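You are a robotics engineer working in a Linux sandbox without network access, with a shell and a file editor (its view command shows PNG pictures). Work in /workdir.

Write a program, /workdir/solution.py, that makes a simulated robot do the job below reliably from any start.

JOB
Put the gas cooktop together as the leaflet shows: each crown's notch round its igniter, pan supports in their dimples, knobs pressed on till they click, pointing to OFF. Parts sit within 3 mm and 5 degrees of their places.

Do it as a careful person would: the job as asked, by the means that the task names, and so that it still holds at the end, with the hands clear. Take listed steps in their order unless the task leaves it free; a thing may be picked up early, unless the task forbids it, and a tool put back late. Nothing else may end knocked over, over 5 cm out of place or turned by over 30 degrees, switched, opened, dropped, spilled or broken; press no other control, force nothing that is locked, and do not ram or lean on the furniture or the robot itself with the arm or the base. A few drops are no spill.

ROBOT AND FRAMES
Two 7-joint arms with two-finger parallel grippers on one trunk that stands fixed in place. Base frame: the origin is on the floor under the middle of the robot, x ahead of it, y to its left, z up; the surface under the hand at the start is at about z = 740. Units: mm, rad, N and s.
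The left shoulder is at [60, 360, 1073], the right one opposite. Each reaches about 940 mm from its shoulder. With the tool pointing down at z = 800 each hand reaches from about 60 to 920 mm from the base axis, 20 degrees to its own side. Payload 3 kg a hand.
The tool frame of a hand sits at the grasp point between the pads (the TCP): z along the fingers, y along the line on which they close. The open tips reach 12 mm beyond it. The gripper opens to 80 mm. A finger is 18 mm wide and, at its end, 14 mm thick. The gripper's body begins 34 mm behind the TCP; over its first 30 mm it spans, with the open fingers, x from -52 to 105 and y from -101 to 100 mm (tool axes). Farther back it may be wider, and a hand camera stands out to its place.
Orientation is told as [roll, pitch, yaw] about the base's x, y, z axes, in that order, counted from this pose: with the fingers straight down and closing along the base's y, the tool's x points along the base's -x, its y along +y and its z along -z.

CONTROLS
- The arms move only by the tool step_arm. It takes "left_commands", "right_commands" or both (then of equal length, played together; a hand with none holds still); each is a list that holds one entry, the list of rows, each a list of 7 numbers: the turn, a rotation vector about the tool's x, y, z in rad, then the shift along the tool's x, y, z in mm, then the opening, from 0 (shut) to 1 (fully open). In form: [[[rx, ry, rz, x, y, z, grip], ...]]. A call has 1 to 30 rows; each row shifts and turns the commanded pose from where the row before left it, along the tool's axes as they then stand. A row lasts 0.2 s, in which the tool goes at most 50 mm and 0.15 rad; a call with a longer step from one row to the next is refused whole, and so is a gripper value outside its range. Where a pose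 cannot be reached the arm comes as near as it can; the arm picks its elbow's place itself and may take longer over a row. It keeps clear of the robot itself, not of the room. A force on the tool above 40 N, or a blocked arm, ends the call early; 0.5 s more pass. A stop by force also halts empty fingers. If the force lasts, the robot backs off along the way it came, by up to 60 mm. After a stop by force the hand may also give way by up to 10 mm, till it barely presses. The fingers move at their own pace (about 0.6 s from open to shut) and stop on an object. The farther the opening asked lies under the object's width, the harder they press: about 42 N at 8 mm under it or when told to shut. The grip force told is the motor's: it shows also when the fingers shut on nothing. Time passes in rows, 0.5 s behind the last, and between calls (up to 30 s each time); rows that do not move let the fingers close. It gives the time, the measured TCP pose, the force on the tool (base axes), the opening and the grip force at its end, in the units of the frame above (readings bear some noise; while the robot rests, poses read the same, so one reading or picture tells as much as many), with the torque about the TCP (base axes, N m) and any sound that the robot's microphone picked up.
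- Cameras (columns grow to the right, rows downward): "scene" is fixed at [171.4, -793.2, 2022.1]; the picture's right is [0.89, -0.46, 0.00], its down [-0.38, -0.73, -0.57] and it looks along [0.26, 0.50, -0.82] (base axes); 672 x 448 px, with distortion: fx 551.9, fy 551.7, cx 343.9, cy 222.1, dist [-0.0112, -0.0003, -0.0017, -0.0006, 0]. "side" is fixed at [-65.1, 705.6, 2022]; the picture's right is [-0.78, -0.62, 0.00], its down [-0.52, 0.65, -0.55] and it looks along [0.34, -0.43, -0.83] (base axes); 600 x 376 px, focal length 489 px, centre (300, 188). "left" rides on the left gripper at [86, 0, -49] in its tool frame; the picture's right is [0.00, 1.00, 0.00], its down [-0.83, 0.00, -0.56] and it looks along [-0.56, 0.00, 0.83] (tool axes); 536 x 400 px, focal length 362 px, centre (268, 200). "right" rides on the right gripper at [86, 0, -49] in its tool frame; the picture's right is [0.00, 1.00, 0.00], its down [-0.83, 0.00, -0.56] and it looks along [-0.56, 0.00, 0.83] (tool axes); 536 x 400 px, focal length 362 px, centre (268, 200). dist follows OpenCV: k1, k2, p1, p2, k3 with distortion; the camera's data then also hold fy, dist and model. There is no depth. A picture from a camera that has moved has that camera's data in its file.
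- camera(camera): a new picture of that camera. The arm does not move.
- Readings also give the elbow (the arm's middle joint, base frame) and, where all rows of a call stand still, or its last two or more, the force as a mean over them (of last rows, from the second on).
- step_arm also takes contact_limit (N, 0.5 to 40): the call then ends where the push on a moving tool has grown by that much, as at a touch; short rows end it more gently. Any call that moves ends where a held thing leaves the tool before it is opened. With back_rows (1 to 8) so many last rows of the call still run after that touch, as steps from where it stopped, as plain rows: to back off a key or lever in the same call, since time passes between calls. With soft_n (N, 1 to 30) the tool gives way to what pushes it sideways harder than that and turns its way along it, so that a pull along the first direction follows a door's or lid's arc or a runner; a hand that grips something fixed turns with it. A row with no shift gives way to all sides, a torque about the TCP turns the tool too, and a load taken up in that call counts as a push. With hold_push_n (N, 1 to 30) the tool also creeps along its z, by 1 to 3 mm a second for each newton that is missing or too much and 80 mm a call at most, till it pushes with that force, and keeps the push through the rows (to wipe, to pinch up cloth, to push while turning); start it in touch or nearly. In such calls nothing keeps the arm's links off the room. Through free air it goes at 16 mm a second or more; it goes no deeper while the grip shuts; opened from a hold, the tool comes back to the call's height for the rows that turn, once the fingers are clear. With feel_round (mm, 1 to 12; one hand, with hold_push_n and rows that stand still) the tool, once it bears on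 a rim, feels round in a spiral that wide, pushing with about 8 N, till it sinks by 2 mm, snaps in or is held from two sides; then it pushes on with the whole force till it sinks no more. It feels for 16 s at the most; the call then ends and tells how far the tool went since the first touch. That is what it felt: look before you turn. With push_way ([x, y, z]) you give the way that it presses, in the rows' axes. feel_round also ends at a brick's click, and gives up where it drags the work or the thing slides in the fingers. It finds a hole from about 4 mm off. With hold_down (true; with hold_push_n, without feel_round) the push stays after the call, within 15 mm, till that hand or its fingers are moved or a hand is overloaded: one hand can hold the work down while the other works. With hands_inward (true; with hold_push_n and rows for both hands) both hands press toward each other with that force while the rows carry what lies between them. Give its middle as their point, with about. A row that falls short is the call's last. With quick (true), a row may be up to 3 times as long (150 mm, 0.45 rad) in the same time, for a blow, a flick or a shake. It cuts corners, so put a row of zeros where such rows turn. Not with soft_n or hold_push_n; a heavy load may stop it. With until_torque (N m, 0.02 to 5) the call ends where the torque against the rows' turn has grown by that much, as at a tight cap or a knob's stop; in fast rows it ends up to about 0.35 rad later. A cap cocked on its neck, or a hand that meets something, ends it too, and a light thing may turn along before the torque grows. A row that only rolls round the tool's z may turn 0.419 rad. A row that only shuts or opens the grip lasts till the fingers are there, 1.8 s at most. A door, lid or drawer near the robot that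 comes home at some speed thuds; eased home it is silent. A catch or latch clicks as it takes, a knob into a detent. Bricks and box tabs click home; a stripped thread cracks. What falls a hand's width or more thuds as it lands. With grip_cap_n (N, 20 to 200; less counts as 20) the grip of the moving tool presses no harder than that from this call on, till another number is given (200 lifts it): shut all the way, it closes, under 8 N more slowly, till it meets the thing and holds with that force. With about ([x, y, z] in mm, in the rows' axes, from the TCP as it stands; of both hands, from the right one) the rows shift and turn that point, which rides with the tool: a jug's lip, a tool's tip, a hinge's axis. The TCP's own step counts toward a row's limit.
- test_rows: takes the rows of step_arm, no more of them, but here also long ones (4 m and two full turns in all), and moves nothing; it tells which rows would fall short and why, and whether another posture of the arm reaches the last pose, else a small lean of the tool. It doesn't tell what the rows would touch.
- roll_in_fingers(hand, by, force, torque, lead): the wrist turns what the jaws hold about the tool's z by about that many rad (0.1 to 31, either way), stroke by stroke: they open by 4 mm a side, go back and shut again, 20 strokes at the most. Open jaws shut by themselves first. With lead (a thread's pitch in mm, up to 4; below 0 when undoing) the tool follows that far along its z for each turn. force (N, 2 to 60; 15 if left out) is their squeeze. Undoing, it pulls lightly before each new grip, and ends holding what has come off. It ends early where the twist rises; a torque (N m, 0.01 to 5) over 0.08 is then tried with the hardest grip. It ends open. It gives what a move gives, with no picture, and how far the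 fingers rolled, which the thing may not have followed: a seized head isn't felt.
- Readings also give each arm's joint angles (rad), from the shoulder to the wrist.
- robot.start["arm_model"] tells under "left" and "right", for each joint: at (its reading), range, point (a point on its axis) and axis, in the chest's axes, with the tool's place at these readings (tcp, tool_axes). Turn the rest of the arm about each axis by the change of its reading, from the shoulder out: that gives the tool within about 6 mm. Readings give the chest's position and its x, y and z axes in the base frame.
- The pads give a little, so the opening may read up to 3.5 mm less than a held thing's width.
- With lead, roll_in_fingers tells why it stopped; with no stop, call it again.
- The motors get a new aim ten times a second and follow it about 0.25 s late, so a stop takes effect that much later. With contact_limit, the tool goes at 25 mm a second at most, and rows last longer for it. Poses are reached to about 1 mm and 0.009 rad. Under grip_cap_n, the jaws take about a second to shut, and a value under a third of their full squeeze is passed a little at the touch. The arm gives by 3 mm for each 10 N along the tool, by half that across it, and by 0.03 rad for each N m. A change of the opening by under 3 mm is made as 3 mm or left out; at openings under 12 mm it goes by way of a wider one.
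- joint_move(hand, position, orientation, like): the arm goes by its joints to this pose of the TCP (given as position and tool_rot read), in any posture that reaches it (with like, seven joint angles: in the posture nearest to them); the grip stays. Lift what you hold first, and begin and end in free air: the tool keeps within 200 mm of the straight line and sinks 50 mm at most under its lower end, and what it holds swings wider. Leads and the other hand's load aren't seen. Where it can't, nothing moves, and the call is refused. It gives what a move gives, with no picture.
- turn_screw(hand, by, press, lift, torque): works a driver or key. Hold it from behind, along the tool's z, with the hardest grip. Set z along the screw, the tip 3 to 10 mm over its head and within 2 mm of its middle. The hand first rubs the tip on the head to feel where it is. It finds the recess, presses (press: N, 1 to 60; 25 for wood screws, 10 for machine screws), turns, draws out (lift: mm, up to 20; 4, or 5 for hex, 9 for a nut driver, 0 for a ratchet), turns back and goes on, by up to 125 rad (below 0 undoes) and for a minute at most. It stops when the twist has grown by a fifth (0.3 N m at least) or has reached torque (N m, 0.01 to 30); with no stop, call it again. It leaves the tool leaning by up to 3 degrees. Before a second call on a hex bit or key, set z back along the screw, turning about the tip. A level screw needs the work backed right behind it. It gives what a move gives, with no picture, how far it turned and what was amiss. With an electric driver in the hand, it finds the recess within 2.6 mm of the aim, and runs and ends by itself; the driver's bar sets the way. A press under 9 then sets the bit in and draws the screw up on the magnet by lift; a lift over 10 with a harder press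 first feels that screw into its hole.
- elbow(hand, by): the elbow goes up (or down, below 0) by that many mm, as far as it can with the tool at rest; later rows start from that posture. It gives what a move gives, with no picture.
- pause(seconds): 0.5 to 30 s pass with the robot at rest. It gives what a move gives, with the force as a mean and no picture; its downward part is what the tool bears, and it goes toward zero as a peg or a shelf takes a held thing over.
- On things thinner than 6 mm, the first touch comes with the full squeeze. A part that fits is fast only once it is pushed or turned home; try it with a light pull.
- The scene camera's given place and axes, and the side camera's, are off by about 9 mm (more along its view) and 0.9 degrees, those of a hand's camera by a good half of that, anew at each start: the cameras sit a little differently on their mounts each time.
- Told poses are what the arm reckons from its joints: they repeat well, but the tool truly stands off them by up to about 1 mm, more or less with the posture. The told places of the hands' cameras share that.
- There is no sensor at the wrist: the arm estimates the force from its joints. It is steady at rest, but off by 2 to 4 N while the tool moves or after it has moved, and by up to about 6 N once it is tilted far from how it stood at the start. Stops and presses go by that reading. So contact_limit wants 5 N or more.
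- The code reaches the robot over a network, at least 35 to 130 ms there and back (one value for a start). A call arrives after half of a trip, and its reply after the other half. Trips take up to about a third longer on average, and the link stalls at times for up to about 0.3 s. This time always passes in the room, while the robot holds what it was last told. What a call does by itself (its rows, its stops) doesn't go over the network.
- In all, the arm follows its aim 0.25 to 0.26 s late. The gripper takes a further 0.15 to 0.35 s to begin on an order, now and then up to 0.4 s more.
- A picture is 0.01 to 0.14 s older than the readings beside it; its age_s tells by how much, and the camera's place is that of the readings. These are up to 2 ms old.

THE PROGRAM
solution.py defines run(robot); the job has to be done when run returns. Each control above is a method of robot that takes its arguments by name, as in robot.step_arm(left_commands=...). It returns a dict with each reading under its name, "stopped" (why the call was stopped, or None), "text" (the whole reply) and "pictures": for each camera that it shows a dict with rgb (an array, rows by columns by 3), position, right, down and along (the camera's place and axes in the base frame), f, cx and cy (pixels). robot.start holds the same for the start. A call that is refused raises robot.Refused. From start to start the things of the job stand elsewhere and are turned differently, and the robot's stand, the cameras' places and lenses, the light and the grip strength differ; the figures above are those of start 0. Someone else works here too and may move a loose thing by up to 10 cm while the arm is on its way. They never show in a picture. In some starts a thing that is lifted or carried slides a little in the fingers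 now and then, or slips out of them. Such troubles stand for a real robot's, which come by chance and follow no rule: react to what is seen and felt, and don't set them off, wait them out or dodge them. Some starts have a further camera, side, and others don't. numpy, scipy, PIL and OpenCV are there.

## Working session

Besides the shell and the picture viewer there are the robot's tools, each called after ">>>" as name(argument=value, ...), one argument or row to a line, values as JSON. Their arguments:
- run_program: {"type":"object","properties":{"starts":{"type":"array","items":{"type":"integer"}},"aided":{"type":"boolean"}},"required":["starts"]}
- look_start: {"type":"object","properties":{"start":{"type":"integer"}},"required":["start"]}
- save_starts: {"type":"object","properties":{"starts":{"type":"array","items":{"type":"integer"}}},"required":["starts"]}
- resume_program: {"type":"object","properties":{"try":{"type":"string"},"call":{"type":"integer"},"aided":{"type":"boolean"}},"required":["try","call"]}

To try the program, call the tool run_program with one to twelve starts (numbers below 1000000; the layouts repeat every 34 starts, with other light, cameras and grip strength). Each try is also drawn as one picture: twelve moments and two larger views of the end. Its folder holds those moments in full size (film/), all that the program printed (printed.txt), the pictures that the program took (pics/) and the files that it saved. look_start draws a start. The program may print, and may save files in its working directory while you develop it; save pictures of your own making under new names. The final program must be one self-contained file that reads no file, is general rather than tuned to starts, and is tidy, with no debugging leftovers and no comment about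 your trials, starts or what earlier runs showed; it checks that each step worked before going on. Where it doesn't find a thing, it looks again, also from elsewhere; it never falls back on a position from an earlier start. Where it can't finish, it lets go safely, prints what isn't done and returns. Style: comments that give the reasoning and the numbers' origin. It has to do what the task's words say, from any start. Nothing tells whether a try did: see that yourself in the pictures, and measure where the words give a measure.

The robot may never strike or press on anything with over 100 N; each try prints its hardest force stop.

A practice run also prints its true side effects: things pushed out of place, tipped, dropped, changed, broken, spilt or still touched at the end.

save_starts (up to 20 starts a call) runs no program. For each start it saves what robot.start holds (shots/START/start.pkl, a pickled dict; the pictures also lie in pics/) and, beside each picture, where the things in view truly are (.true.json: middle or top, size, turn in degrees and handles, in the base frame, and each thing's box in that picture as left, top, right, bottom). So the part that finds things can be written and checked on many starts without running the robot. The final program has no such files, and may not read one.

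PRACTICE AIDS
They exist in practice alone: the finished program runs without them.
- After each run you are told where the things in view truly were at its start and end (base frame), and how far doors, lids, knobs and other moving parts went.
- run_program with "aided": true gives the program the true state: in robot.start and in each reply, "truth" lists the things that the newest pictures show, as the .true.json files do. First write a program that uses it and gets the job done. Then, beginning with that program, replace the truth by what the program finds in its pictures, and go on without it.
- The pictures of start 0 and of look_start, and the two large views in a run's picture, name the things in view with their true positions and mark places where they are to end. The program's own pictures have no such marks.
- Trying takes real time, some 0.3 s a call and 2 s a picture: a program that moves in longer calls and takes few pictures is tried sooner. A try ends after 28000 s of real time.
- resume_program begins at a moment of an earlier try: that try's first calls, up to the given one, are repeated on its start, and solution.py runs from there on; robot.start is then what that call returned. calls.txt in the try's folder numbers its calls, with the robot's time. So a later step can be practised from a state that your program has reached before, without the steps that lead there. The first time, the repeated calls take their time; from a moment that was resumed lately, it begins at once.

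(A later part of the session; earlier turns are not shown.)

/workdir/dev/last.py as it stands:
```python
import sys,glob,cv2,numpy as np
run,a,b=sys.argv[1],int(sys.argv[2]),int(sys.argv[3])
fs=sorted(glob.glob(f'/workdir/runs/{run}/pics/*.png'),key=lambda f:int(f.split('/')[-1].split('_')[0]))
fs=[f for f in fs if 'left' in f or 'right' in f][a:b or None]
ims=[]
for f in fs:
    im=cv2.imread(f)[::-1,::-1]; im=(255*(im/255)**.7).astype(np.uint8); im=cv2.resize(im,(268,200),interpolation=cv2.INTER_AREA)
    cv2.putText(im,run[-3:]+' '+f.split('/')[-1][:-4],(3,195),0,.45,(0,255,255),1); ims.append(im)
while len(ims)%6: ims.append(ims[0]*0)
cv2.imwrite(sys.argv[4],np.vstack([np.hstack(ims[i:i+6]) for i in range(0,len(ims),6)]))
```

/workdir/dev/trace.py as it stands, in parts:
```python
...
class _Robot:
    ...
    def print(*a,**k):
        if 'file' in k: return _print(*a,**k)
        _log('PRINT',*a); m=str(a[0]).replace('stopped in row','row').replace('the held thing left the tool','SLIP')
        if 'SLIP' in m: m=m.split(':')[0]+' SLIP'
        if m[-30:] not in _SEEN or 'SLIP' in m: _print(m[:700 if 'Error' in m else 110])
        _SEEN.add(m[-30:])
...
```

>>> run_program(
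  starts=[408,409,410,411,412,413,414,415,416,417,418,419],
)

```text
start 408: the program ran to its end; ended at 548 s after 379 calls; force stops 0; side effects: none; picture: runs/055_start408/film.png
truly, at the start (base frame, mm): large burner crown middle [682.0, 377.0, 751.0], turned -13.0 degrees; large burner cap middle [721.0, 531.0, 746.0], turned -128.0 degrees; pan support middle [441.0, 423.0, 762.0], turned 33.0 degrees; spindle seal middle [779.0, -446.0, 744.0], turned -48.0 degrees; small burner crown middle [629.0, -277.0, 751.0], turned -55.0 degrees; small burner cap middle [772.0, -344.0, 746.0], turned 82.0 degrees; pan support middle [393.0, -358.0, 762.0], turned 177.0 degrees; spindle seal middle [472.0, -496.0, 744.0], turned -109.0 degrees; cooktop knob middle [938.0, -387.0, 753.0], turned 33.0 degrees; cooktop knob middle [611.0, -393.0, 753.0], turned -161.0 degrees; leaflet middle [871.0, -27.0, 873.0], turned -86.0 degrees
truly, at the end (base frame, mm): large burner crown middle [505.0, 160.0, 804.0], turned -90.0 degrees; large burner cap middle [505.0, 160.0, 816.0], turned -168.0 degrees; pan support middle [505.0, 160.0, 812.0], turned 90.0 degrees; spindle seal middle [450.0, -178.0, 794.0], turned 5.0 degrees; small burner crown middle [506.0, -35.0, 804.0], turned -90.0 degrees; small burner cap middle [505.0, -35.0, 816.0], turned 102.0 degrees; pan support middle [505.0, -35.0, 812.0], turned 180.0 degrees; spindle seal middle [560.0, -178.0, 794.0], turned -10.0 degrees; cooktop knob middle [450.0, -178.0, 805.0], turned -90.0 degrees; cooktop knob middle [560.0, -178.0, 805.0], turned -90.0 degrees
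pan support over the large burner: the pan support couldn't be gripped
near knob: the knob doesn't sit right
The cooktop is put together.

start 409: the program ran to its end; ended at 447 s after 313 calls; force stops 1, the hardest at 40 N; side effects: none; picture: runs/055_start409/film.png
truly, at the start (base frame, mm): large burner crown middle [647.0, 366.0, 751.0], turned 107.0 degrees; large burner cap middle [712.0, 493.0, 746.0], turned 80.0 degrees; pan support middle [490.0, 450.0, 762.0], turned -88.0 degrees; spindle seal middle [667.0, -518.0, 744.0], turned 164.0 degrees; small burner crown middle [707.0, -287.0, 751.0], turned -140.0 degrees; small burner cap middle [792.0, -351.0, 746.0], turned 173.0 degrees; pan support middle [442.0, -349.0, 762.0], turned 178.0 degrees; spindle seal middle [573.0, -300.0, 744.0], turned 50.0 degrees; cooktop knob middle [865.0, -341.0, 753.0], turned -7.0 degrees; cooktop knob middle [673.0, -375.0, 753.0], turned 4.0 degrees; leaflet middle [897.0, -56.0, 873.0], turned -92.0 degrees
truly, at the end (base frame, mm): large burner crown middle [555.0, 160.0, 804.0], turned -90.0 degrees; large burner cap middle [555.0, 160.0, 816.0], turned 40.0 degrees; pan support middle [556.0, 160.0, 812.0], turned -90.0 degrees; spindle seal middle [610.0, -178.0, 794.0], turned -96.0 degrees; small burner crown middle [555.0, -35.0, 804.0], turned -90.0 degrees; small burner cap middle [555.0, -35.0, 816.0], turned -168.0 degrees; pan support middle [555.0, -35.0, 812.0], turned 180.0 degrees; spindle seal middle [500.0, -178.0, 794.0], turned 30.0 degrees; cooktop knob middle [500.0, -178.0, 805.0], turned -90.0 degrees; cooktop knob middle [610.0, -178.0, 805.0], turned -91.0 degrees
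The cooktop is put together.

start 410: the program ran to its end; ended at 584 s after 373 calls; force stops 0; side effects: none; picture: runs/055_start410/film.png
truly, at the start (base frame, mm): large burner crown middle [495.0, 793.0, 751.0], turned 113.0 degrees; large burner cap middle [511.0, 641.0, 746.0], turned 73.0 degrees; pan support middle [313.0, 810.0, 762.0], turned -171.0 degrees; spindle seal middle [834.0, 124.0, 744.0], turned 76.0 degrees; small burner crown middle [607.0, 46.0, 751.0], turned 96.0 degrees; small burner cap middle [468.0, -17.0, 746.0], turned -121.0 degrees; pan support middle [309.0, -57.0, 762.0], turned -171.0 degrees; spindle seal middle [471.0, -236.0, 744.0], turned -160.0 degrees; cooktop knob middle [699.0, -188.0, 753.0], turned -86.0 degrees; cooktop knob middle [761.0, 48.0, 753.0], turned 79.0 degrees; leaflet middle [693.0, 321.0, 873.0], turned -93.0 degrees
truly, at the end (base frame, mm): large burner crown middle [406.0, 460.0, 804.0], turned -91.0 degrees; large burner cap middle [404.0, 460.0, 816.0], turned 173.0 degrees; pan support middle [405.0, 460.0, 812.0], turned 90.0 degrees; spindle seal middle [350.0, 123.0, 794.0], turned 117.0 degrees; small burner crown middle [406.0, 265.0, 804.0], turned -90.0 degrees; small burner cap middle [405.0, 266.0, 816.0], turned -41.0 degrees; pan support middle [406.0, 265.0, 812.0], turned -90.0 degrees; spindle seal middle [460.0, 122.0, 794.0], turned -100.0 degrees; cooktop knob middle [460.0, 122.0, 805.0], turned -90.0 degrees; cooktop knob middle [350.0, 122.0, 805.0], turned -89.0 degrees; bearing ring middle [580.0, -635.0, 744.0], turned -90.0 degrees; bearing ring middle [560.0, -725.0, 744.0], turned -90.0 degrees; chrome base ring middle [550.0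, -815.0, 745.0], turned -90.0 degrees
large crown: the large crown doesn't show where it was
The cooktop is put together.

start 411: the program ran to its end; ended at 422 s after 305 calls; force stops 0; side effects: none; picture: runs/055_start411/film.png
truly, at the start (base frame, mm): large burner crown middle [680.0, 287.0, 751.0], turned -90.0 degrees; large burner cap middle [818.0, 358.0, 746.0], turned 156.0 degrees; pan support middle [505.0, 385.0, 762.0], turned -149.0 degrees; spindle seal middle [845.0, -456.0, 744.0], turned 129.0 degrees; small burner crown middle [768.0, -471.0, 751.0], turned -84.0 degrees; small burner cap middle [665.0, -383.0, 746.0], turned -39.0 degrees; pan support middle [489.0, -582.0, 762.0], turned 22.0 degrees; spindle seal middle [749.0, -608.0, 744.0], turned -82.0 degrees; cooktop knob middle [812.0, -550.0, 753.0], turned -11.0 degrees; cooktop knob middle [384.0, -392.0, 753.0], turned 16.0 degrees; leaflet middle [877.0, -72.0, 873.0], turned -78.0 degrees
truly, at the end (base frame, mm): large burner crown middle [555.0, 60.0, 804.0], turned -90.0 degrees; large burner cap middle [555.0, 60.0, 816.0], turned 117.0 degrees; pan support middle [555.0, 60.0, 812.0], turned -90.0 degrees; spindle seal middle [500.0, -277.0, 794.0], turned -151.0 degrees; small burner crown middle [555.0, -135.0, 804.0], turned -90.0 degrees; small burner cap middle [556.0, -135.0, 816.0], turned -99.0 degrees; pan support middle [555.0, -134.0, 812.0], turned 90.0 degrees; spindle seal middle [610.0, -277.0, 794.0], turned -121.0 degrees; cooktop knob middle [500.0, -278.0, 805.0], turned -90.0 degrees; cooktop knob middle [610.0, -278.0, 805.0], turned -91.0 degrees
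The cooktop is put together.

start 412: the program ran to its end; ended at 471 s after 330 calls; force stops 0; side effects: none; picture: runs/055_start412/film.png
truly, at the start (base frame, mm): large burner crown middle [527.0, 338.0, 751.0], turned 171.0 degrees; large burner cap middle [576.0, 489.0, 746.0], turned 166.0 degrees; pan support middle [320.0, 411.0, 762.0], turned -101.0 degrees; spindle seal middle [609.0, -275.0, 744.0], turned -95.0 degrees; small burner crown middle [860.0, -352.0, 751.0], turned -155.0 degrees; small burner cap middle [249.0, -281.0, 746.0], turned -46.0 degrees; pan support middle [340.0, -476.0, 762.0], turned 55.0 degrees; spindle seal middle [459.0, -310.0, 744.0], turned 180.0 degrees; cooktop knob middle [719.0, -204.0, 753.0], turned -16.0 degrees; cooktop knob middle [660.0, -341.0, 753.0], turned -14.0 degrees; leaflet middle [745.0, 67.0, 873.0], turned -97.0 degrees
truly, at the end (base frame, mm): large burner crown middle [405.0, 160.0, 804.0], turned -90.0 degrees; large burner cap middle [405.0, 160.0, 816.0], turned 126.0 degrees; pan support middle [404.0, -35.0, 812.0], turned 180.0 degrees; spindle seal middle [460.0, -177.0, 794.0], turned -13.0 degrees; small burner crown middle [406.0, -35.0, 804.0], turned -89.0 degrees; small burner cap middle [405.0, -35.0, 816.0], turned 175.0 degrees; pan support middle [405.0, 160.0, 812.0], turned 90.0 degrees; spindle seal middle [350.0, -178.0, 794.0], turned -82.0 degrees; cooktop knob middle [350.0, -178.0, 805.0], turned -91.0 degrees; cooktop knob middle [460.0, -178.0, 805.0], turned -91.0 degrees
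near seal: the spindle seal doesn't show where it was
The cooktop is put together.

start 413: the program ran to its end; ended at 529 s after 362 calls; force stops 0; side effects: none; picture: runs/055_start413/film.png
truly, at the start (base frame, mm): large burner crown middle [732.0, 391.0, 751.0], turned -45.0 degrees; large burner cap middle [628.0, 489.0, 746.0], turned -94.0 degrees; pan support middle [429.0, 471.0, 762.0], turned 62.0 degrees; spindle seal middle [700.0, -46.0, 744.0], turned 139.0 degrees; small burner crown middle [748.0, -366.0, 751.0], turned -27.0 degrees; small burner cap middle [642.0, -287.0, 746.0], turned 124.0 degrees; pan support middle [440.0, -428.0, 762.0], turned 14.0 degrees; spindle seal middle [650.0, -412.0, 744.0], turned -170.0 degrees; cooktop knob middle [935.0, -345.0, 753.0], turned 57.0 degrees; cooktop knob middle [845.0, -224.0, 753.0], turned 57.0 degrees; leaflet middle [855.0, 43.0, 873.0], turned -96.0 degrees
truly, at the end (base frame, mm): large burner crown middle [505.0, 161.0, 804.0], turned -91.0 degrees; large burner cap middle [504.0, 161.0, 816.0], turned -132.0 degrees; pan support middle [505.0, 160.0, 812.0], turned 0.0 degrees; small burner crown middle [505.0, -35.0, 804.0], turned -90.0 degrees; small burner cap middle [505.0, -35.0, 816.0], turned 64.0 degrees; pan support middle [505.0, -35.0, 812.0], turned 90.0 degrees; spindle seal middle [560.0, -177.0, 794.0], turned -71.0 degrees; cooktop knob middle [450.0, -178.0, 805.0], turned -91.0 degrees; cooktop knob middle [560.0, -178.0, 805.0], turned -91.0 degrees
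near seal: the right arm was stopped: stopped in row 28 (right hand): the held thing left the tool; the commanded pose is now the measured one
The cooktop is put together.

start 414: the program ran to its end; ended at 464 s after 325 calls; force stops 1, the hardest at 59 N; side effects: none; picture: runs/055_start414/film.png
truly, at the start (base frame, mm): large burner crown middle [639.0, 460.0, 751.0], turned 117.0 degrees; large burner cap middle [770.0, 478.0, 746.0], turned 163.0 degrees; pan support middle [439.0, 510.0, 762.0], turned 146.0 degrees; spindle seal middle [893.0, -348.0, 744.0], turned -11.0 degrees; small burner crown middle [554.0, -447.0, 751.0], turned -5.0 degrees; small burner cap middle [733.0, -462.0, 746.0], turned 11.0 degrees; pan support middle [436.0, -250.0, 762.0], turned 175.0 degrees; spindle seal middle [650.0, -184.0, 744.0], turned -97.0 degrees; cooktop knob middle [886.0, -137.0, 753.0], turned -126.0 degrees; cooktop knob middle [634.0, -327.0, 753.0], turned -30.0 degrees; leaflet middle [855.0, 149.0, 873.0], turned -108.0 degrees
truly, at the end (base frame, mm): large burner crown middle [505.0, 260.0, 804.0], turned -90.0 degrees; large burner cap middle [504.0, 261.0, 816.0], turned 142.0 degrees; pan support middle [505.0, 261.0, 812.0], turned 90.0 degrees; spindle seal middle [450.0, -78.0, 794.0], turned 49.0 degrees; small burner crown middle [505.0, 65.0, 804.0], turned -90.0 degrees; small burner cap middle [505.0, 66.0, 816.0], turned 72.0 degrees; pan support middle [505.0, 65.0, 812.0], turned 180.0 degrees; spindle seal middle [560.0, -78.0, 794.0], turned -97.0 degrees; cooktop knob middle [450.0, -78.0, 805.0], turned -90.0 degrees; cooktop knob middle [560.0, -78.0, 805.0], turned -90.0 degrees
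The cooktop is put together.

start 415: the program ran to its end; ended at 585 s after 386 calls; force stops 0; side effects: none; picture: runs/055_start415/film.png
truly, at the start (base frame, mm): large burner crown middle [604.0, 331.0, 751.0], turned 71.0 degrees; large burner cap middle [736.0, 361.0, 746.0], turned 79.0 degrees; pan support middle [405.0, 486.0, 762.0], turned 12.0 degrees; spindle seal middle [892.0, -246.0, 744.0], turned 136.0 degrees; small burner crown middle [592.0, -286.0, 751.0], turned 11.0 degrees; small burner cap middle [564.0, -438.0, 746.0], turned -41.0 degrees; pan support middle [396.0, -352.0, 762.0], turned -88.0 degrees; spindle seal middle [797.0, -248.0, 744.0], turned 56.0 degrees; cooktop knob middle [742.0, -524.0, 753.0], turned -145.0 degrees; cooktop knob middle [818.0, -407.0, 753.0], turned -1.0 degrees; leaflet middle [838.0, 56.0, 873.0], turned -78.0 degrees
truly, at the end (base frame, mm): large burner crown middle [505.0, 160.0, 804.0], turned -90.0 degrees; large burner cap middle [504.0, 160.0, 816.0], turned 119.0 degrees; pan support middle [505.0, 160.0, 812.0], turned -90.0 degrees; spindle seal middle [450.0, -178.0, 794.0], turned 160.0 degrees; small burner crown middle [506.0, -35.0, 804.0], turned -90.0 degrees; small burner cap middle [505.0, -35.0, 816.0], turned -1.0 degrees; pan support middle [506.0, -35.0, 812.0], turned -90.0 degrees; spindle seal middle [560.0, -178.0, 794.0], turned 82.0 degrees; cooktop knob middle [560.0, -178.0, 805.0], turned -89.0 degrees; cooktop knob middle [450.0, -178.0, 805.0], turned -90.0 degrees
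large crown: the left arm was stopped: stopped in row 5 (left hand): the held thing left the tool; the commanded pose is now the measured one
far seal: the right arm was stopped: stopped in row 6 (right hand): the held thing left the tool; the commanded pose is now the measured one
The cooktop is put together.

start 416: the program ran to its end; ended at 576 s after 381 calls; force stops 0; side effects: none; picture: runs/055_start416/film.png
truly, at the start (base frame, mm): large burner crown middle [597.0, 364.0, 751.0], turned -147.0 degrees; large burner cap middle [718.0, 378.0, 746.0], turned 23.0 degrees; pan support middle [424.0, 462.0, 762.0], turned 99.0 degrees; spindle seal middle [885.0, -235.0, 744.0], turned -65.0 degrees; small burner crown middle [626.0, -356.0, 751.0], turned -144.0 degrees; small burner cap middle [487.0, -538.0, 746.0], turned 106.0 degrees; pan support middle [429.0, -367.0, 762.0], turned -170.0 degrees; spindle seal middle [720.0, -273.0, 744.0], turned 149.0 degrees; cooktop knob middle [753.0, -497.0, 753.0], turned 121.0 degrees; cooktop knob middle [812.0, -253.0, 753.0], turned -125.0 degrees; leaflet middle [829.0, 72.0, 873.0], turned -105.0 degrees
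truly, at the end (base frame, mm): large burner crown middle [505.0, 160.0, 804.0], turned -90.0 degrees; large burner cap middle [504.0, 159.0, 816.0], turned 4.0 degrees; pan support middle [505.0, 160.0, 812.0], turned -180.0 degrees; spindle seal middle [450.0, -178.0, 794.0], turned 176.0 degrees; small burner crown middle [506.0, -35.0, 804.0], turned -90.0 degrees; small burner cap middle [505.0, -35.0, 816.0], turned 164.0 degrees; pan support middle [505.0, -35.0, 812.0], turned 180.0 degrees; spindle seal middle [560.0, -178.0, 794.0], turned 129.0 degrees; cooktop knob middle [450.0, -178.0, 805.0], turned -90.0 degrees
small crown: the small crown doesn't show where it was
small cap: the right arm was stopped: stopped in row 4 (right hand): the held thing left the tool; the commanded pose is now the measured one
The cooktop is put together.

start 417: the program ran to its end; ended at 557 s after 381 calls; force stops 0; side effects: none; picture: runs/055_start417/film.png
truly, at the start (base frame, mm): large burner crown middle [725.0, 306.0, 751.0], turned -108.0 degrees; large burner cap middle [708.0, 419.0, 746.0], turned 106.0 degrees; pan support middle [485.0, 425.0, 762.0], turned -152.0 degrees; spindle seal middle [818.0, -270.0, 744.0], turned -162.0 degrees; small burner crown middle [854.0, -365.0, 751.0], turned -90.0 degrees; small burner cap middle [875.0, -490.0, 746.0], turned 6.0 degrees; pan support middle [510.0, -424.0, 762.0], turned -96.0 degrees; spindle seal middle [619.0, -589.0, 744.0], turned 144.0 degrees; cooktop knob middle [732.0, -441.0, 753.0], turned 180.0 degrees; cooktop knob middle [685.0, -353.0, 753.0], turned 159.0 degrees; leaflet middle [874.0, 4.0, 873.0], turned -102.0 degrees
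truly, at the end (base frame, mm): large burner crown middle [556.0, 110.0, 804.0], turned -91.0 degrees; large burner cap middle [555.0, 110.0, 816.0], turned 66.0 degrees; pan support middle [555.0, 110.0, 812.0], turned -90.0 degrees; spindle seal middle [500.0, -228.0, 794.0], turned -142.0 degrees; small burner crown middle [555.0, -84.0, 804.0], turned -90.0 degrees; small burner cap middle [555.0, -84.0, 816.0], turned 26.0 degrees; pan support middle [556.0, -85.0, 812.0], turned -90.0 degrees; spindle seal middle [610.0, -227.0, 794.0], turned -118.0 degrees; cooktop knob middle [610.0, -228.0, 805.0], turned -90.0 degrees; cooktop knob middle [500.0, -228.0, 805.0], turned -90.0 degrees
small crown: the small crown doesn't show where it was
pan support over the small burner: the right arm was stopped: stopped in row 6 (right hand): the held thing left the tool; the commanded pose is now the measured one
pan support over the small burner: the right arm was stopped: stopped in row 5 (right hand): the held thing left the tool; the commanded pose is now the measured one
The cooktop is put together.

start 418: the program ran to its end; ended at 451 s after 311 calls; force stops 0; side effects: none; picture: runs/055_start418/film.png
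truly, at the start (base frame, mm): large burner crown middle [662.0, 314.0, 751.0], turned 174.0 degrees; large burner cap middle [680.0, 493.0, 746.0], turned 66.0 degrees; pan support middle [421.0, 536.0, 762.0], turned 169.0 degrees; spindle seal middle [651.0, -27.0, 744.0], turned -108.0 degrees; small burner crown middle [540.0, -265.0, 751.0], turned 108.0 degrees; small burner cap middle [666.0, -244.0, 746.0], turned 45.0 degrees; pan support middle [377.0, -392.0, 762.0], turned 96.0 degrees; spindle seal middle [547.0, -333.0, 744.0], turned 176.0 degrees; cooktop knob middle [516.0, -493.0, 753.0], turned 20.0 degrees; cooktop knob middle [762.0, -268.0, 753.0], turned 28.0 degrees; leaflet middle [801.0, 33.0, 873.0], turned -96.0 degrees
truly, at the end (base frame, mm): large burner crown middle [455.0, 210.0, 804.0], turned -89.0 degrees; large burner cap middle [455.0, 210.0, 816.0], turned 26.0 degrees; pan support middle [455.0, 210.0, 812.0], turned -180.0 degrees; spindle seal middle [400.0, -128.0, 794.0], turned -48.0 degrees; small burner crown middle [456.0, 15.0, 804.0], turned -89.0 degrees; small burner cap middle [455.0, 14.0, 816.0], turned 5.0 degrees; pan support middle [455.0, 15.0, 812.0], turned 90.0 degrees; spindle seal middle [510.0, -128.0, 794.0], turned -104.0 degrees; cooktop knob middle [510.0, -128.0, 805.0], turned -90.0 degrees; cooktop knob middle [400.0, -128.0, 805.0], turned -91.0 degrees
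The cooktop is put together.

start 419: the program ran to its end; ended at 1712 s after 818 calls; force stops 0; side effects: none; picture: runs/055_start419/film.png
truly, at the start (base frame, mm): large burner crown middle [821.0, 325.0, 751.0], turned -160.0 degrees; large burner cap middle [661.0, 498.0, 746.0], turned 173.0 degrees; pan support middle [443.0, 468.0, 762.0], turned 88.0 degrees; spindle seal middle [688.0, -475.0, 744.0], turned 9.0 degrees; small burner crown middle [466.0, -270.0, 751.0], turned 26.0 degrees; small burner cap middle [808.0, -247.0, 746.0], turned -92.0 degrees; pan support middle [419.0, -429.0, 762.0], turned -100.0 degrees; spindle seal middle [612.0, -333.0, 744.0], turned -102.0 degrees; cooktop knob middle [605.0, -479.0, 753.0], turned 97.0 degrees; cooktop knob middle [903.0, -290.0, 753.0], turned 144.0 degrees; leaflet middle [784.0, 39.0, 873.0], turned -93.0 degrees
truly, at the end (base frame, mm): large burner crown middle [789.0, 233.0, 754.0], turned 123.0 degrees; large burner cap middle [661.0, 498.0, 746.0], turned 173.0 degrees; pan support middle [505.0, -35.0, 812.0], turned 0.0 degrees; spindle seal middle [560.0, -177.0, 794.0], turned 108.0 degrees; small burner crown middle [505.0, -35.0, 804.0], turned -90.0 degrees; small burner cap middle [505.0, -35.0, 816.0], turned -132.0 degrees; pan support middle [419.0, -429.0, 762.0], turned -100.0 degrees; spindle seal middle [450.0, -178.0, 794.0], turned -102.0 degrees; cooktop knob middle [450.0, -178.0, 805.0], turned -90.0 degrees; cooktop knob middle [560.0, -178.0, 805.0], turned -91.0 degrees
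large crown: the left arm was stopped: stopped in row 5 (left hand): the held thing left the tool; the commanded pose is now the measured one
large crown: no hand can get at the large crown
large crown: no hand can get at the large crown
large crown: no hand can get at the large crown
large crown: no hand can get at the large crown
large crown: no hand can get at the large crown
large crown: no hand can get at the large crown
large crown: no hand can get at the large crown
large crown: no hand can get at the large crown
large crown: no hand can get at the large crown
large crown: no hand can get at the large crown
large crown: no hand can get at the large crown
large crown: no hand can get at the large crown
large crown: no hand can get at the large crown
large crown: no hand can get at the large crown
far knob: the right arm was stopped: stopped in row 14 (right hand): the held thing left the tool; the commanded pose is now the measured one
near knob: the right arm was stopped: stopped in row 5 (right hand): the held thing left the tool; the commanded pose is now the measured one
near knob: the knob doesn't sit right
Not done: large crown, large cap, pan support over the large burner
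```

```bash
cd /workdir; python dev/last.py 055_start416 -18 0 v/a.png; python dev/last.py 055_start413 -30 -12 v/b.png; python - <<'EOF'
import cv2,numpy as np
a,b=cv2.imread('/workdir/v/a.png'),cv2.imread('/workdir/v/b.png'); cv2.imwrite('/workdir/v/m1.png',cv2.resize(np.vstack([a,b]),None,fx=.8,fy=.8,interpolation=cv2.INTER_AREA))
EOF
ls runs/055_start419/pics | grep -v json | sed -n 20,34p
```

```text
063_left.png
066_left.png
072_left.png
075_left.png
078_left.png
088_left.png
092_left.png
097_left.png
101_left.png
105_left.png
108_left.png
112_left.png
115_left.png
120_left.png
124_left.png
```

View /workdir/v/m1.png

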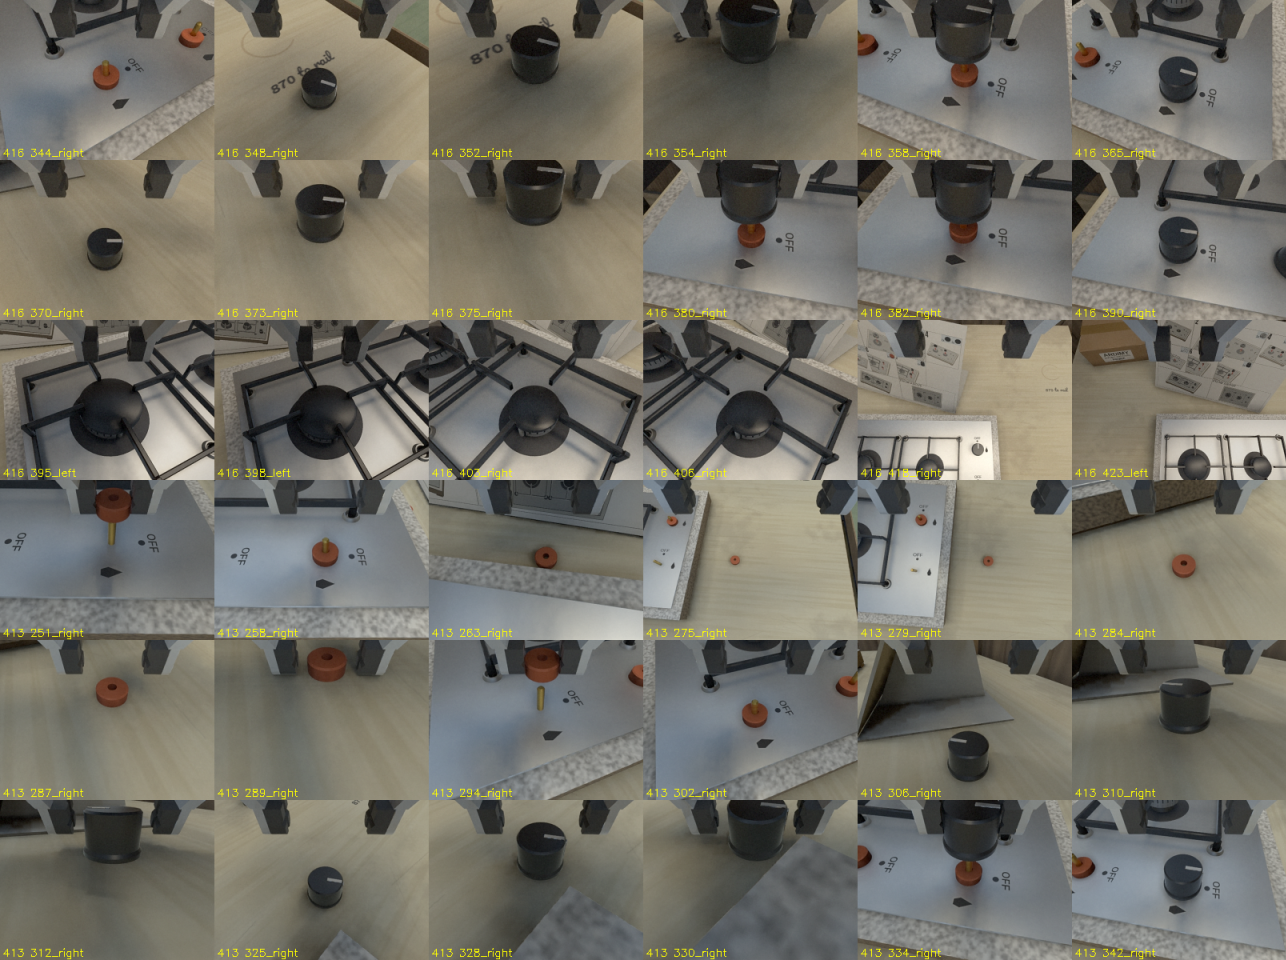

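View /workdir/runs/055_start419/film.png

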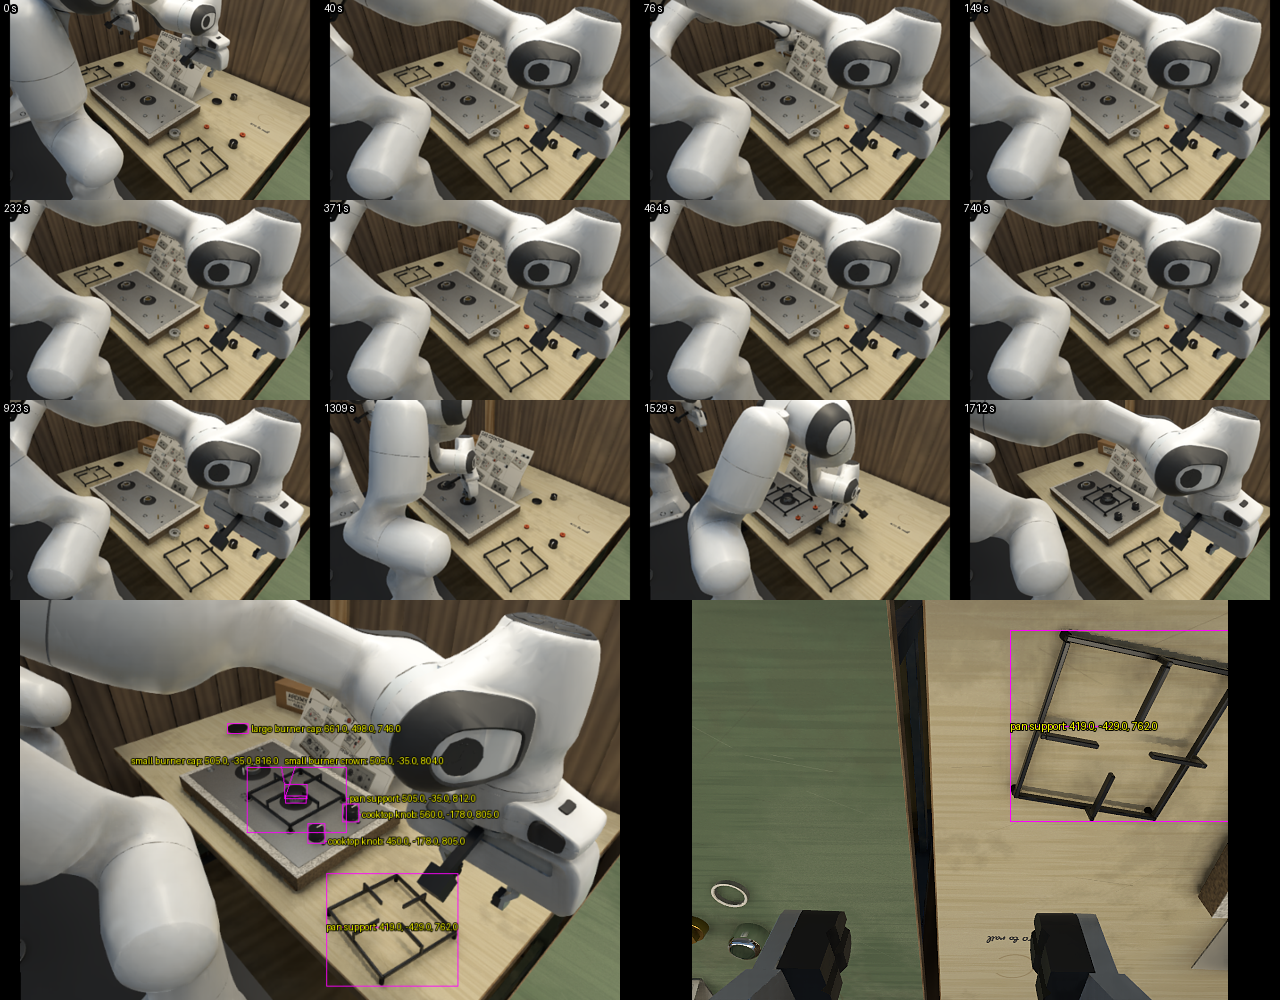

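```bash
cd /workdir && python - <<'EOF'
import cv2,numpy as np
ims=[]
for n in('072','078','088','092'):
    im=cv2.imread(f'runs/055_start419/pics/{n}_left.png')[::-1,::-1]; im=(255*(im/255)**.7).astype(np.uint8).copy(); cv2.putText(im,n,(3,390),0,.7,(0,255,255),2); ims.append(im)
cv2.imwrite('v/m.png',np.vstack([np.hstack(ims[:2]),np.hstack(ims[2:])]))
EOF
sed -n 55,80p runs/055_start419/calls.txt | tr '\n' ';'; cat dev/off.py
```

```text
55 53.8 s camera;56 53.9 s test_rows;57 57.3 s step_arm;58 57.3 s camera;59 70.8 s test_rows;60 75.0 s step_arm;61 75.9 s step_arm;62 76.0 s camera;63 77.3 s step_arm;64 80.2 s step_arm;65 80.3 s camera;66 82.3 s step_arm;67 82.3 s camera;68 84.2 s step_arm;69 84.5 s test_rows;70 86.1 s step_arm;71 87.2 s step_arm;72 87.4 s test_rows;73 92.3 s step_arm;74 93.9 s step_arm;75 93.9 s camera;76 94.0 s test_rows;77 95.6 s step_arm;78 96.5 s step_arm;79 96.6 s camera;80 111.9 s test_rows;# views from the pics folder of an untraced run
import sys; sys.path.insert(0,'/workdir/dev')
from lib import *
import json
def pv(run,name,w=80.,mount=np.zeros(6)):
    d=json.load(open(f'/workdir/runs/{run}/pics/{name}.json')); d['rgb']=cv2.imread(f'/workdir/runs/{run}/pics/{name}.png')[...,::-1].copy()
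    axes=np.column_stack([d['right'],d['down'],d['along']]); R=Rotation.from_matrix(axes).as_matrix()@CAMERA_IN_TOOL.R.T
    return View(d,np.array(d['position'])-R@CAMERA_IN_TOOL.p,w,mount)
def names(run,side): return [f.split('/')[-1][:-4] for f in sorted(glob.glob(f'/workdir/runs/{run}/pics/*_{side}.png'))][1:]
def mounts(run):
    r=names(run,'right'); l=names(run,'left')
    ck=find_cooktop(pv(run,r[0])).pose; ck=Pose.level(*ck.p[:2],790,ck.yaw)
    mR,f=calibrate([pv(run,n) for n in r[1:9]],np.zeros(6),ck); ck=Pose.level(*f.pose.p[:2],790,f.pose.yaw); a=f.match
    mL,f=calibrate([pv(run,n) for n in l[:8]],np.zeros(6),ck); print('cal',a,f.match,mR.round(3),mL.round(3))
    return dict(right=mR,left=mL),Pose.level(*f.pose.p[:2],790,f.pose.yaw)
```

View /workdir/v/m.png

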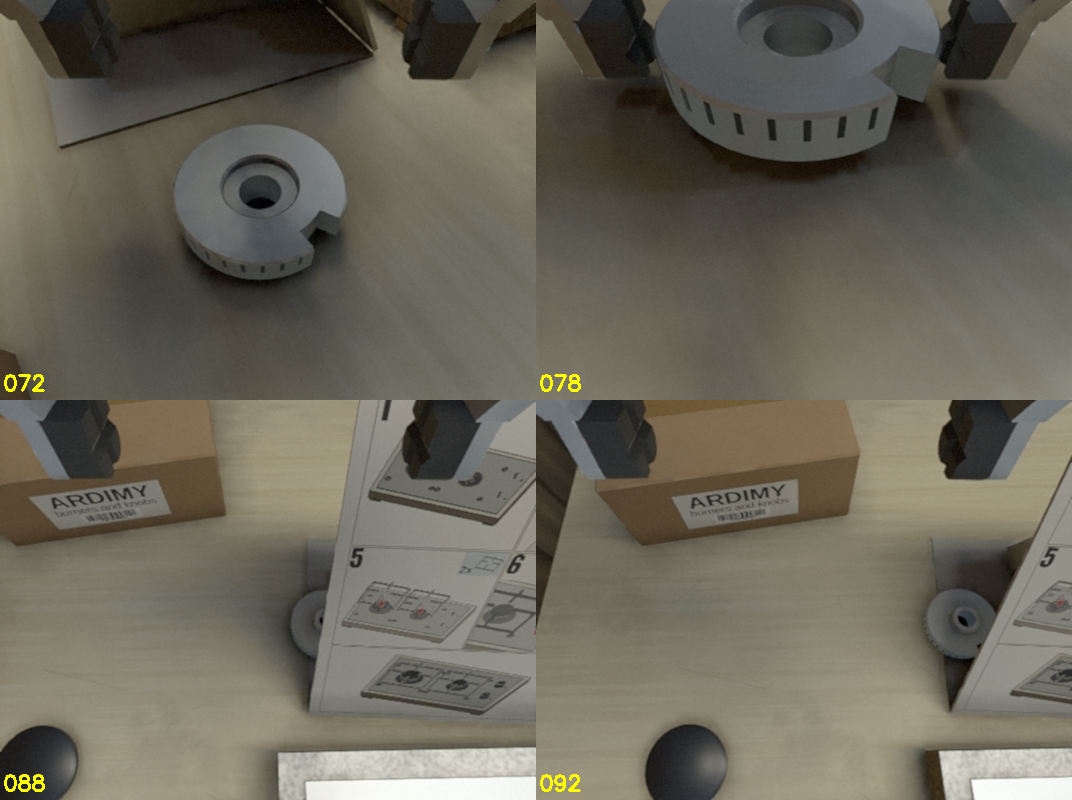

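```bash
cd /workdir; python - <<'EOF'
for run in('055_start414',):
    L=[l.split() for l in open(f'/workdir/runs/{run}/calls.txt')]
    out='';t=0
    for n,tt,_,k in L:
        d=float(tt)-t;t=float(tt)
        if int(n)<58: continue
        out+={'camera':f' C{n}','test_rows':'\n t','elbow':' E'}.get(k,f' {d:.1f}')
    print(out)
EOF
```

```text
 t 2.6 0.9 C61 1.4 2.9 C64 2.0 C66 1.9
 t 6.1 C70 1.2 C72 1.2 2.4 2.0 1.1 1.7 C78
 t 3.4
 t 4.4 1.3 C84 1.4 2.9 C87 1.9 C89 2.0
 t 5.7 C93 1.2 2.5 2.1 1.3 1.7 C99
 t 4.6 E
 t 3.5 0.9 C106 1.3 2.9 C109 1.9 C111 1.3
 t 4.1 C115 1.1 2.0 1.9 1.1 1.8 C121
 t 3.0 E
 t 3.5 1.5 C128 1.3 2.9 C131 2.0 C133 1.9
 t 5.7 C137 1.1 C139 1.2 1.9 1.8 1.4 1.7 C145
 t 4.2
 t 2.7 1.5 C151 1.3 2.9 C154 2.0 C156 1.4
 t 4.1 C160 1.2 2.0 1.9 1.3 1.8 C166
 t 3.2
 t 3.5 1.5 C172 1.3 2.9 C175 2.0 C177 1.4
 t 4.3 C181 1.2 C183 1.2 1.9 2.1 1.2 1.7 C189
 t 2.8 1.3 C193 1.2 3.0 C196 2.0 C198 1.3
 t 2.8 C202 1.2 1.7 3.9 1.9 1.8 1.7 C209
 t 4.1 1.0 C213 2.0 3.0 C216 2.0 C218 1.4
 t 4.8 3.3 1.7 1.3 1.7 E
 t 3.0 0.9 C230 1.4 2.9 C233 2.0 C235 1.2
 t 2.9 C239 1.1 C241 1.1 3.4 1.5 1.9 1.8 1.7 C248
 t 4.2 1.3 C252 1.4 2.9 C255 1.9 C257 1.5
 t 3.5 C261 1.1 3.2 1.5 3.5 1.7 1.8 C268
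 t 3.3 1.0 C272 5.1 2.9 C275 2.0 C277 1.2 1.5
 t 4.5 3.1 2.1 1.1 1.8 E
 t 2.7 1.0 C290 1.4 2.9 C293 1.9 C295 1.1 1.9
 t 3.0 C300 1.2 2.6 4.5 3.5 1.1 1.7 C307
 t 3.9
 t 2.9 C312
 t 1.2 C315
 t 1.9 C318
 t 1.1 C321
 t 1.1
 t 3.7
```

```bash
cd /workdir && cp solution.py /tmp/solution_054.py && md5sum solution.py runs/055_start414/solution.py && cat > solution.py <<'EOF'
def run(robot):
    print(robot.start.get("stopped"), robot.start.get("right_position"), robot.start.get("right_gripper_width"))
EOF
```

```text
5d5e32ea442e476cbef12d5c0a925002  solution.py
5d5e32ea442e476cbef12d5c0a925002  runs/055_start414/solution.py
```

>>> resume_program(
  try="055_start414",
  call=204,
)

```text
start 414: the program ran to its end; ended at 272 s after 0 calls; force stops 0; side effects: gh seal1 is still touched; picture: runs/056_start414/film.png
truly, at the start (base frame, mm): large burner crown middle [639.0, 460.0, 751.0], turned 117.0 degrees; large burner cap middle [770.0, 478.0, 746.0], turned 163.0 degrees; pan support middle [439.0, 510.0, 762.0], turned 146.0 degrees; spindle seal middle [893.0, -348.0, 744.0], turned -11.0 degrees; small burner crown middle [554.0, -447.0, 751.0], turned -5.0 degrees; small burner cap middle [733.0, -462.0, 746.0], turned 11.0 degrees; pan support middle [436.0, -250.0, 762.0], turned 175.0 degrees; spindle seal middle [650.0, -184.0, 744.0], turned -97.0 degrees; cooktop knob middle [886.0, -137.0, 753.0], turned -126.0 degrees; cooktop knob middle [634.0, -327.0, 753.0], turned -30.0 degrees; leaflet middle [855.0, 149.0, 873.0], turned -108.0 degrees
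truly, at the end (base frame, mm): large burner crown middle [505.0, 260.0, 804.0], turned -90.0 degrees; large burner cap middle [504.0, 261.0, 816.0], turned 142.0 degrees; pan support middle [505.0, 261.0, 812.0], turned 90.0 degrees; spindle seal middle [893.0, -348.0, 744.0], turned -11.0 degrees; small burner crown middle [505.0, 65.0, 804.0], turned -90.0 degrees; small burner cap middle [505.0, 66.0, 816.0], turned 72.0 degrees; pan support middle [505.0, 65.0, 812.0], turned 180.0 degrees; spindle seal middle [560.0, -77.0, 816.0], turned -97.0 degrees; cooktop knob middle [886.0, -137.0, 753.0], turned -126.0 degrees; cooktop knob middle [634.0, -327.0, 753.0], turned -30.0 degrees; leaflet middle [855.0, 149.0, 873.0], turned -108.0 degrees
stopped in row 6 (right hand): the force on the tool changed by as much as was asked; the commanded pose now lies on the row's line, as far along as the tool got [560.1, -76.9, 825.6] 20.8
```

>>> resume_program(
  try="055_start414",
  call=205,
)

```text
start 414: the program ran to its end; ended at 276 s after 0 calls; force stops 0; side effects: gh seal1 is still touched; picture: runs/057_start414/film.png
truly, at the start (base frame, mm): large burner crown middle [639.0, 460.0, 751.0], turned 117.0 degrees; large burner cap middle [770.0, 478.0, 746.0], turned 163.0 degrees; pan support middle [439.0, 510.0, 762.0], turned 146.0 degrees; spindle seal middle [893.0, -348.0, 744.0], turned -11.0 degrees; small burner crown middle [554.0, -447.0, 751.0], turned -5.0 degrees; small burner cap middle [733.0, -462.0, 746.0], turned 11.0 degrees; pan support middle [436.0, -250.0, 762.0], turned 175.0 degrees; spindle seal middle [650.0, -184.0, 744.0], turned -97.0 degrees; cooktop knob middle [886.0, -137.0, 753.0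], turned -126.0 degrees; cooktop knob middle [634.0, -327.0, 753.0], turned -30.0 degrees; leaflet middle [855.0, 149.0, 873.0], turned -108.0 degrees
truly, at the end (base frame, mm): large burner crown middle [505.0, 260.0, 804.0], turned -90.0 degrees; large burner cap middle [504.0, 261.0, 816.0], turned 142.0 degrees; pan support middle [505.0, 261.0, 812.0], turned 90.0 degrees; spindle seal middle [893.0, -348.0, 744.0], turned -11.0 degrees; small burner crown middle [505.0, 65.0, 804.0], turned -90.0 degrees; small burner cap middle [505.0, 66.0, 816.0], turned 72.0 degrees; pan support middle [505.0, 65.0, 812.0], turned 180.0 degrees; spindle seal middle [560.0, -78.0, 795.0], turned -97.0 degrees; cooktop knob middle [886.0, -137.0, 753.0], turned -126.0 degrees; cooktop knob middle [634.0, -327.0, 753.0], turned -30.0 degrees; leaflet middle [855.0, 149.0, 873.0], turned -108.0 degrees
stopped in row 10 (right hand): it sank and bears again, or is held from two sides; the commanded pose is now the measured one [559.7, -78.1, 804.3] 22.9
```

>>> resume_program(
  try="055_start414",
  call=303,
)

```text
start 414: the program ran to its end; ended at 441 s after 0 calls; force stops 0; side effects: gh knob0 is still touched; picture: runs/058_start414/film.png
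truly, at the start (base frame, mm): large burner crown middle [639.0, 460.0, 751.0], turned 117.0 degrees; large burner cap middle [770.0, 478.0, 746.0], turned 163.0 degrees; pan support middle [439.0, 510.0, 762.0], turned 146.0 degrees; spindle seal middle [893.0, -348.0, 744.0], turned -11.0 degrees; small burner crown middle [554.0, -447.0, 751.0], turned -5.0 degrees; small burner cap middle [733.0, -462.0, 746.0], turned 11.0 degrees; pan support middle [436.0, -250.0, 762.0], turned 175.0 degrees; spindle seal middle [650.0, -184.0, 744.0], turned -97.0 degrees; cooktop knob middle [886.0, -137.0, 753.0], turned -126.0 degrees; cooktop knob middle [634.0, -327.0, 753.0], turned -30.0 degrees; leaflet middle [855.0, 149.0, 873.0], turned -108.0 degrees
truly, at the end (base frame, mm): large burner crown middle [505.0, 260.0, 804.0], turned -90.0 degrees; large burner cap middle [504.0, 261.0, 816.0], turned 142.0 degrees; pan support middle [505.0, 261.0, 812.0], turned 90.0 degrees; spindle seal middle [450.0, -78.0, 794.0], turned 49.0 degrees; small burner crown middle [505.0, 65.0, 804.0], turned -90.0 degrees; small burner cap middle [505.0, 66.0, 816.0], turned 72.0 degrees; pan support middle [505.0, 65.0, 812.0], turned 180.0 degrees; spindle seal middle [560.0, -78.0, 794.0], turned -97.0 degrees; cooktop knob middle [450.0, -78.0, 806.0], turned -90.0 degrees; cooktop knob middle [560.0, -78.0, 805.0], turned -90.0 degrees
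stopped in row 10 (right hand): it sank and bears again, or is held from two sides; the commanded pose is now the measured one [449.6, -78.0, 816.3] 33.2
```

>>> resume_program(
  try="055_start414",
  call=304,
)

```text
start 414: the program ran to its end; ended at 444 s after 0 calls; force stops 1, the hardest at 59 N; side effects: gh knob0 is still touched; picture: runs/059_start414/film.png
truly, at the start (base frame, mm): large burner crown middle [639.0, 460.0, 751.0], turned 117.0 degrees; large burner cap middle [770.0, 478.0, 746.0], turned 163.0 degrees; pan support middle [439.0, 510.0, 762.0], turned 146.0 degrees; spindle seal middle [893.0, -348.0, 744.0], turned -11.0 degrees; small burner crown middle [554.0, -447.0, 751.0], turned -5.0 degrees; small burner cap middle [733.0, -462.0, 746.0], turned 11.0 degrees; pan support middle [436.0, -250.0, 762.0], turned 175.0 degrees; spindle seal middle [650.0, -184.0, 744.0], turned -97.0 degrees; cooktop knob middle [886.0, -137.0, 753.0], turned -126.0 degrees; cooktop knob middle [634.0, -327.0, 753.0], turned -30.0 degrees; leaflet middle [855.0, 149.0, 873.0], turned -108.0 degrees
truly, at the end (base frame, mm): large burner crown middle [505.0, 260.0, 804.0], turned -90.0 degrees; large burner cap middle [504.0, 261.0, 816.0], turned 142.0 degrees; pan support middle [505.0, 261.0, 812.0], turned 90.0 degrees; small burner crown middle [505.0, 65.0, 804.0], turned -90.0 degrees; small burner cap middle [505.0, 66.0, 816.0], turned 72.0 degrees; pan support middle [505.0, 65.0, 812.0], turned 180.0 degrees; cooktop knob middle [450.0, -78.0, 805.0], turned -90.0 degrees; cooktop knob middle [560.0, -78.0, 805.0], turned -90.0 degrees
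stopped in row 15 (right hand): the force on the tool passed its limit at 59 N (the readings are from after the stop); the commanded pose is now the measured one [449.9, -77.7, 812.5] 33.5
```

>>> resume_program(
  try="055_start414",
  call=302,
)

```text
start 414: the program ran to its end; ended at 436 s after 0 calls; force stops 0; side effects: gh knob0 is still touched; picture: runs/060_start414/film.png
truly, at the start (base frame, mm): large burner crown middle [639.0, 460.0, 751.0], turned 117.0 degrees; large burner cap middle [770.0, 478.0, 746.0], turned 163.0 degrees; pan support middle [439.0, 510.0, 762.0], turned 146.0 degrees; spindle seal middle [893.0, -348.0, 744.0], turned -11.0 degrees; small burner crown middle [554.0, -447.0, 751.0], turned -5.0 degrees; small burner cap middle [733.0, -462.0, 746.0], turned 11.0 degrees; pan support middle [436.0, -250.0, 762.0], turned 175.0 degrees; spindle seal middle [650.0, -184.0, 744.0], turned -97.0 degrees; cooktop knob middle [886.0, -137.0, 753.0], turned -126.0 degrees; cooktop knob middle [634.0, -327.0, 753.0], turned -30.0 degrees; leaflet middle [855.0, 149.0, 873.0], turned -108.0 degrees
truly, at the end (base frame, mm): large burner crown middle [505.0, 260.0, 804.0], turned -90.0 degrees; large burner cap middle [504.0, 261.0, 816.0], turned 142.0 degrees; pan support middle [505.0, 261.0, 812.0], turned 90.0 degrees; spindle seal middle [450.0, -78.0, 794.0], turned 49.0 degrees; small burner crown middle [505.0, 65.0, 804.0], turned -90.0 degrees; small burner cap middle [505.0, 66.0, 816.0], turned 72.0 degrees; pan support middle [505.0, 65.0, 812.0], turned 180.0 degrees; spindle seal middle [560.0, -78.0, 794.0], turned -97.0 degrees; cooktop knob middle [450.0, -78.0, 815.0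], turned -90.0 degrees; cooktop knob middle [560.0, -78.0, 805.0], turned -90.0 degrees
stopped in row 10 (right hand): the force on the tool changed by as much as was asked; the commanded pose now lies on the row's line, as far along as the tool got [450.4, -78.4, 824.9] 33.2
```

```bash
cd /workdir && cp /tmp/solution_054.py solution.py && md5sum solution.py runs/055_start414/solution.py
```

```text
5d5e32ea442e476cbef12d5c0a925002  solution.py
5d5e32ea442e476cbef12d5c0a925002  runs/055_start414/solution.py
```

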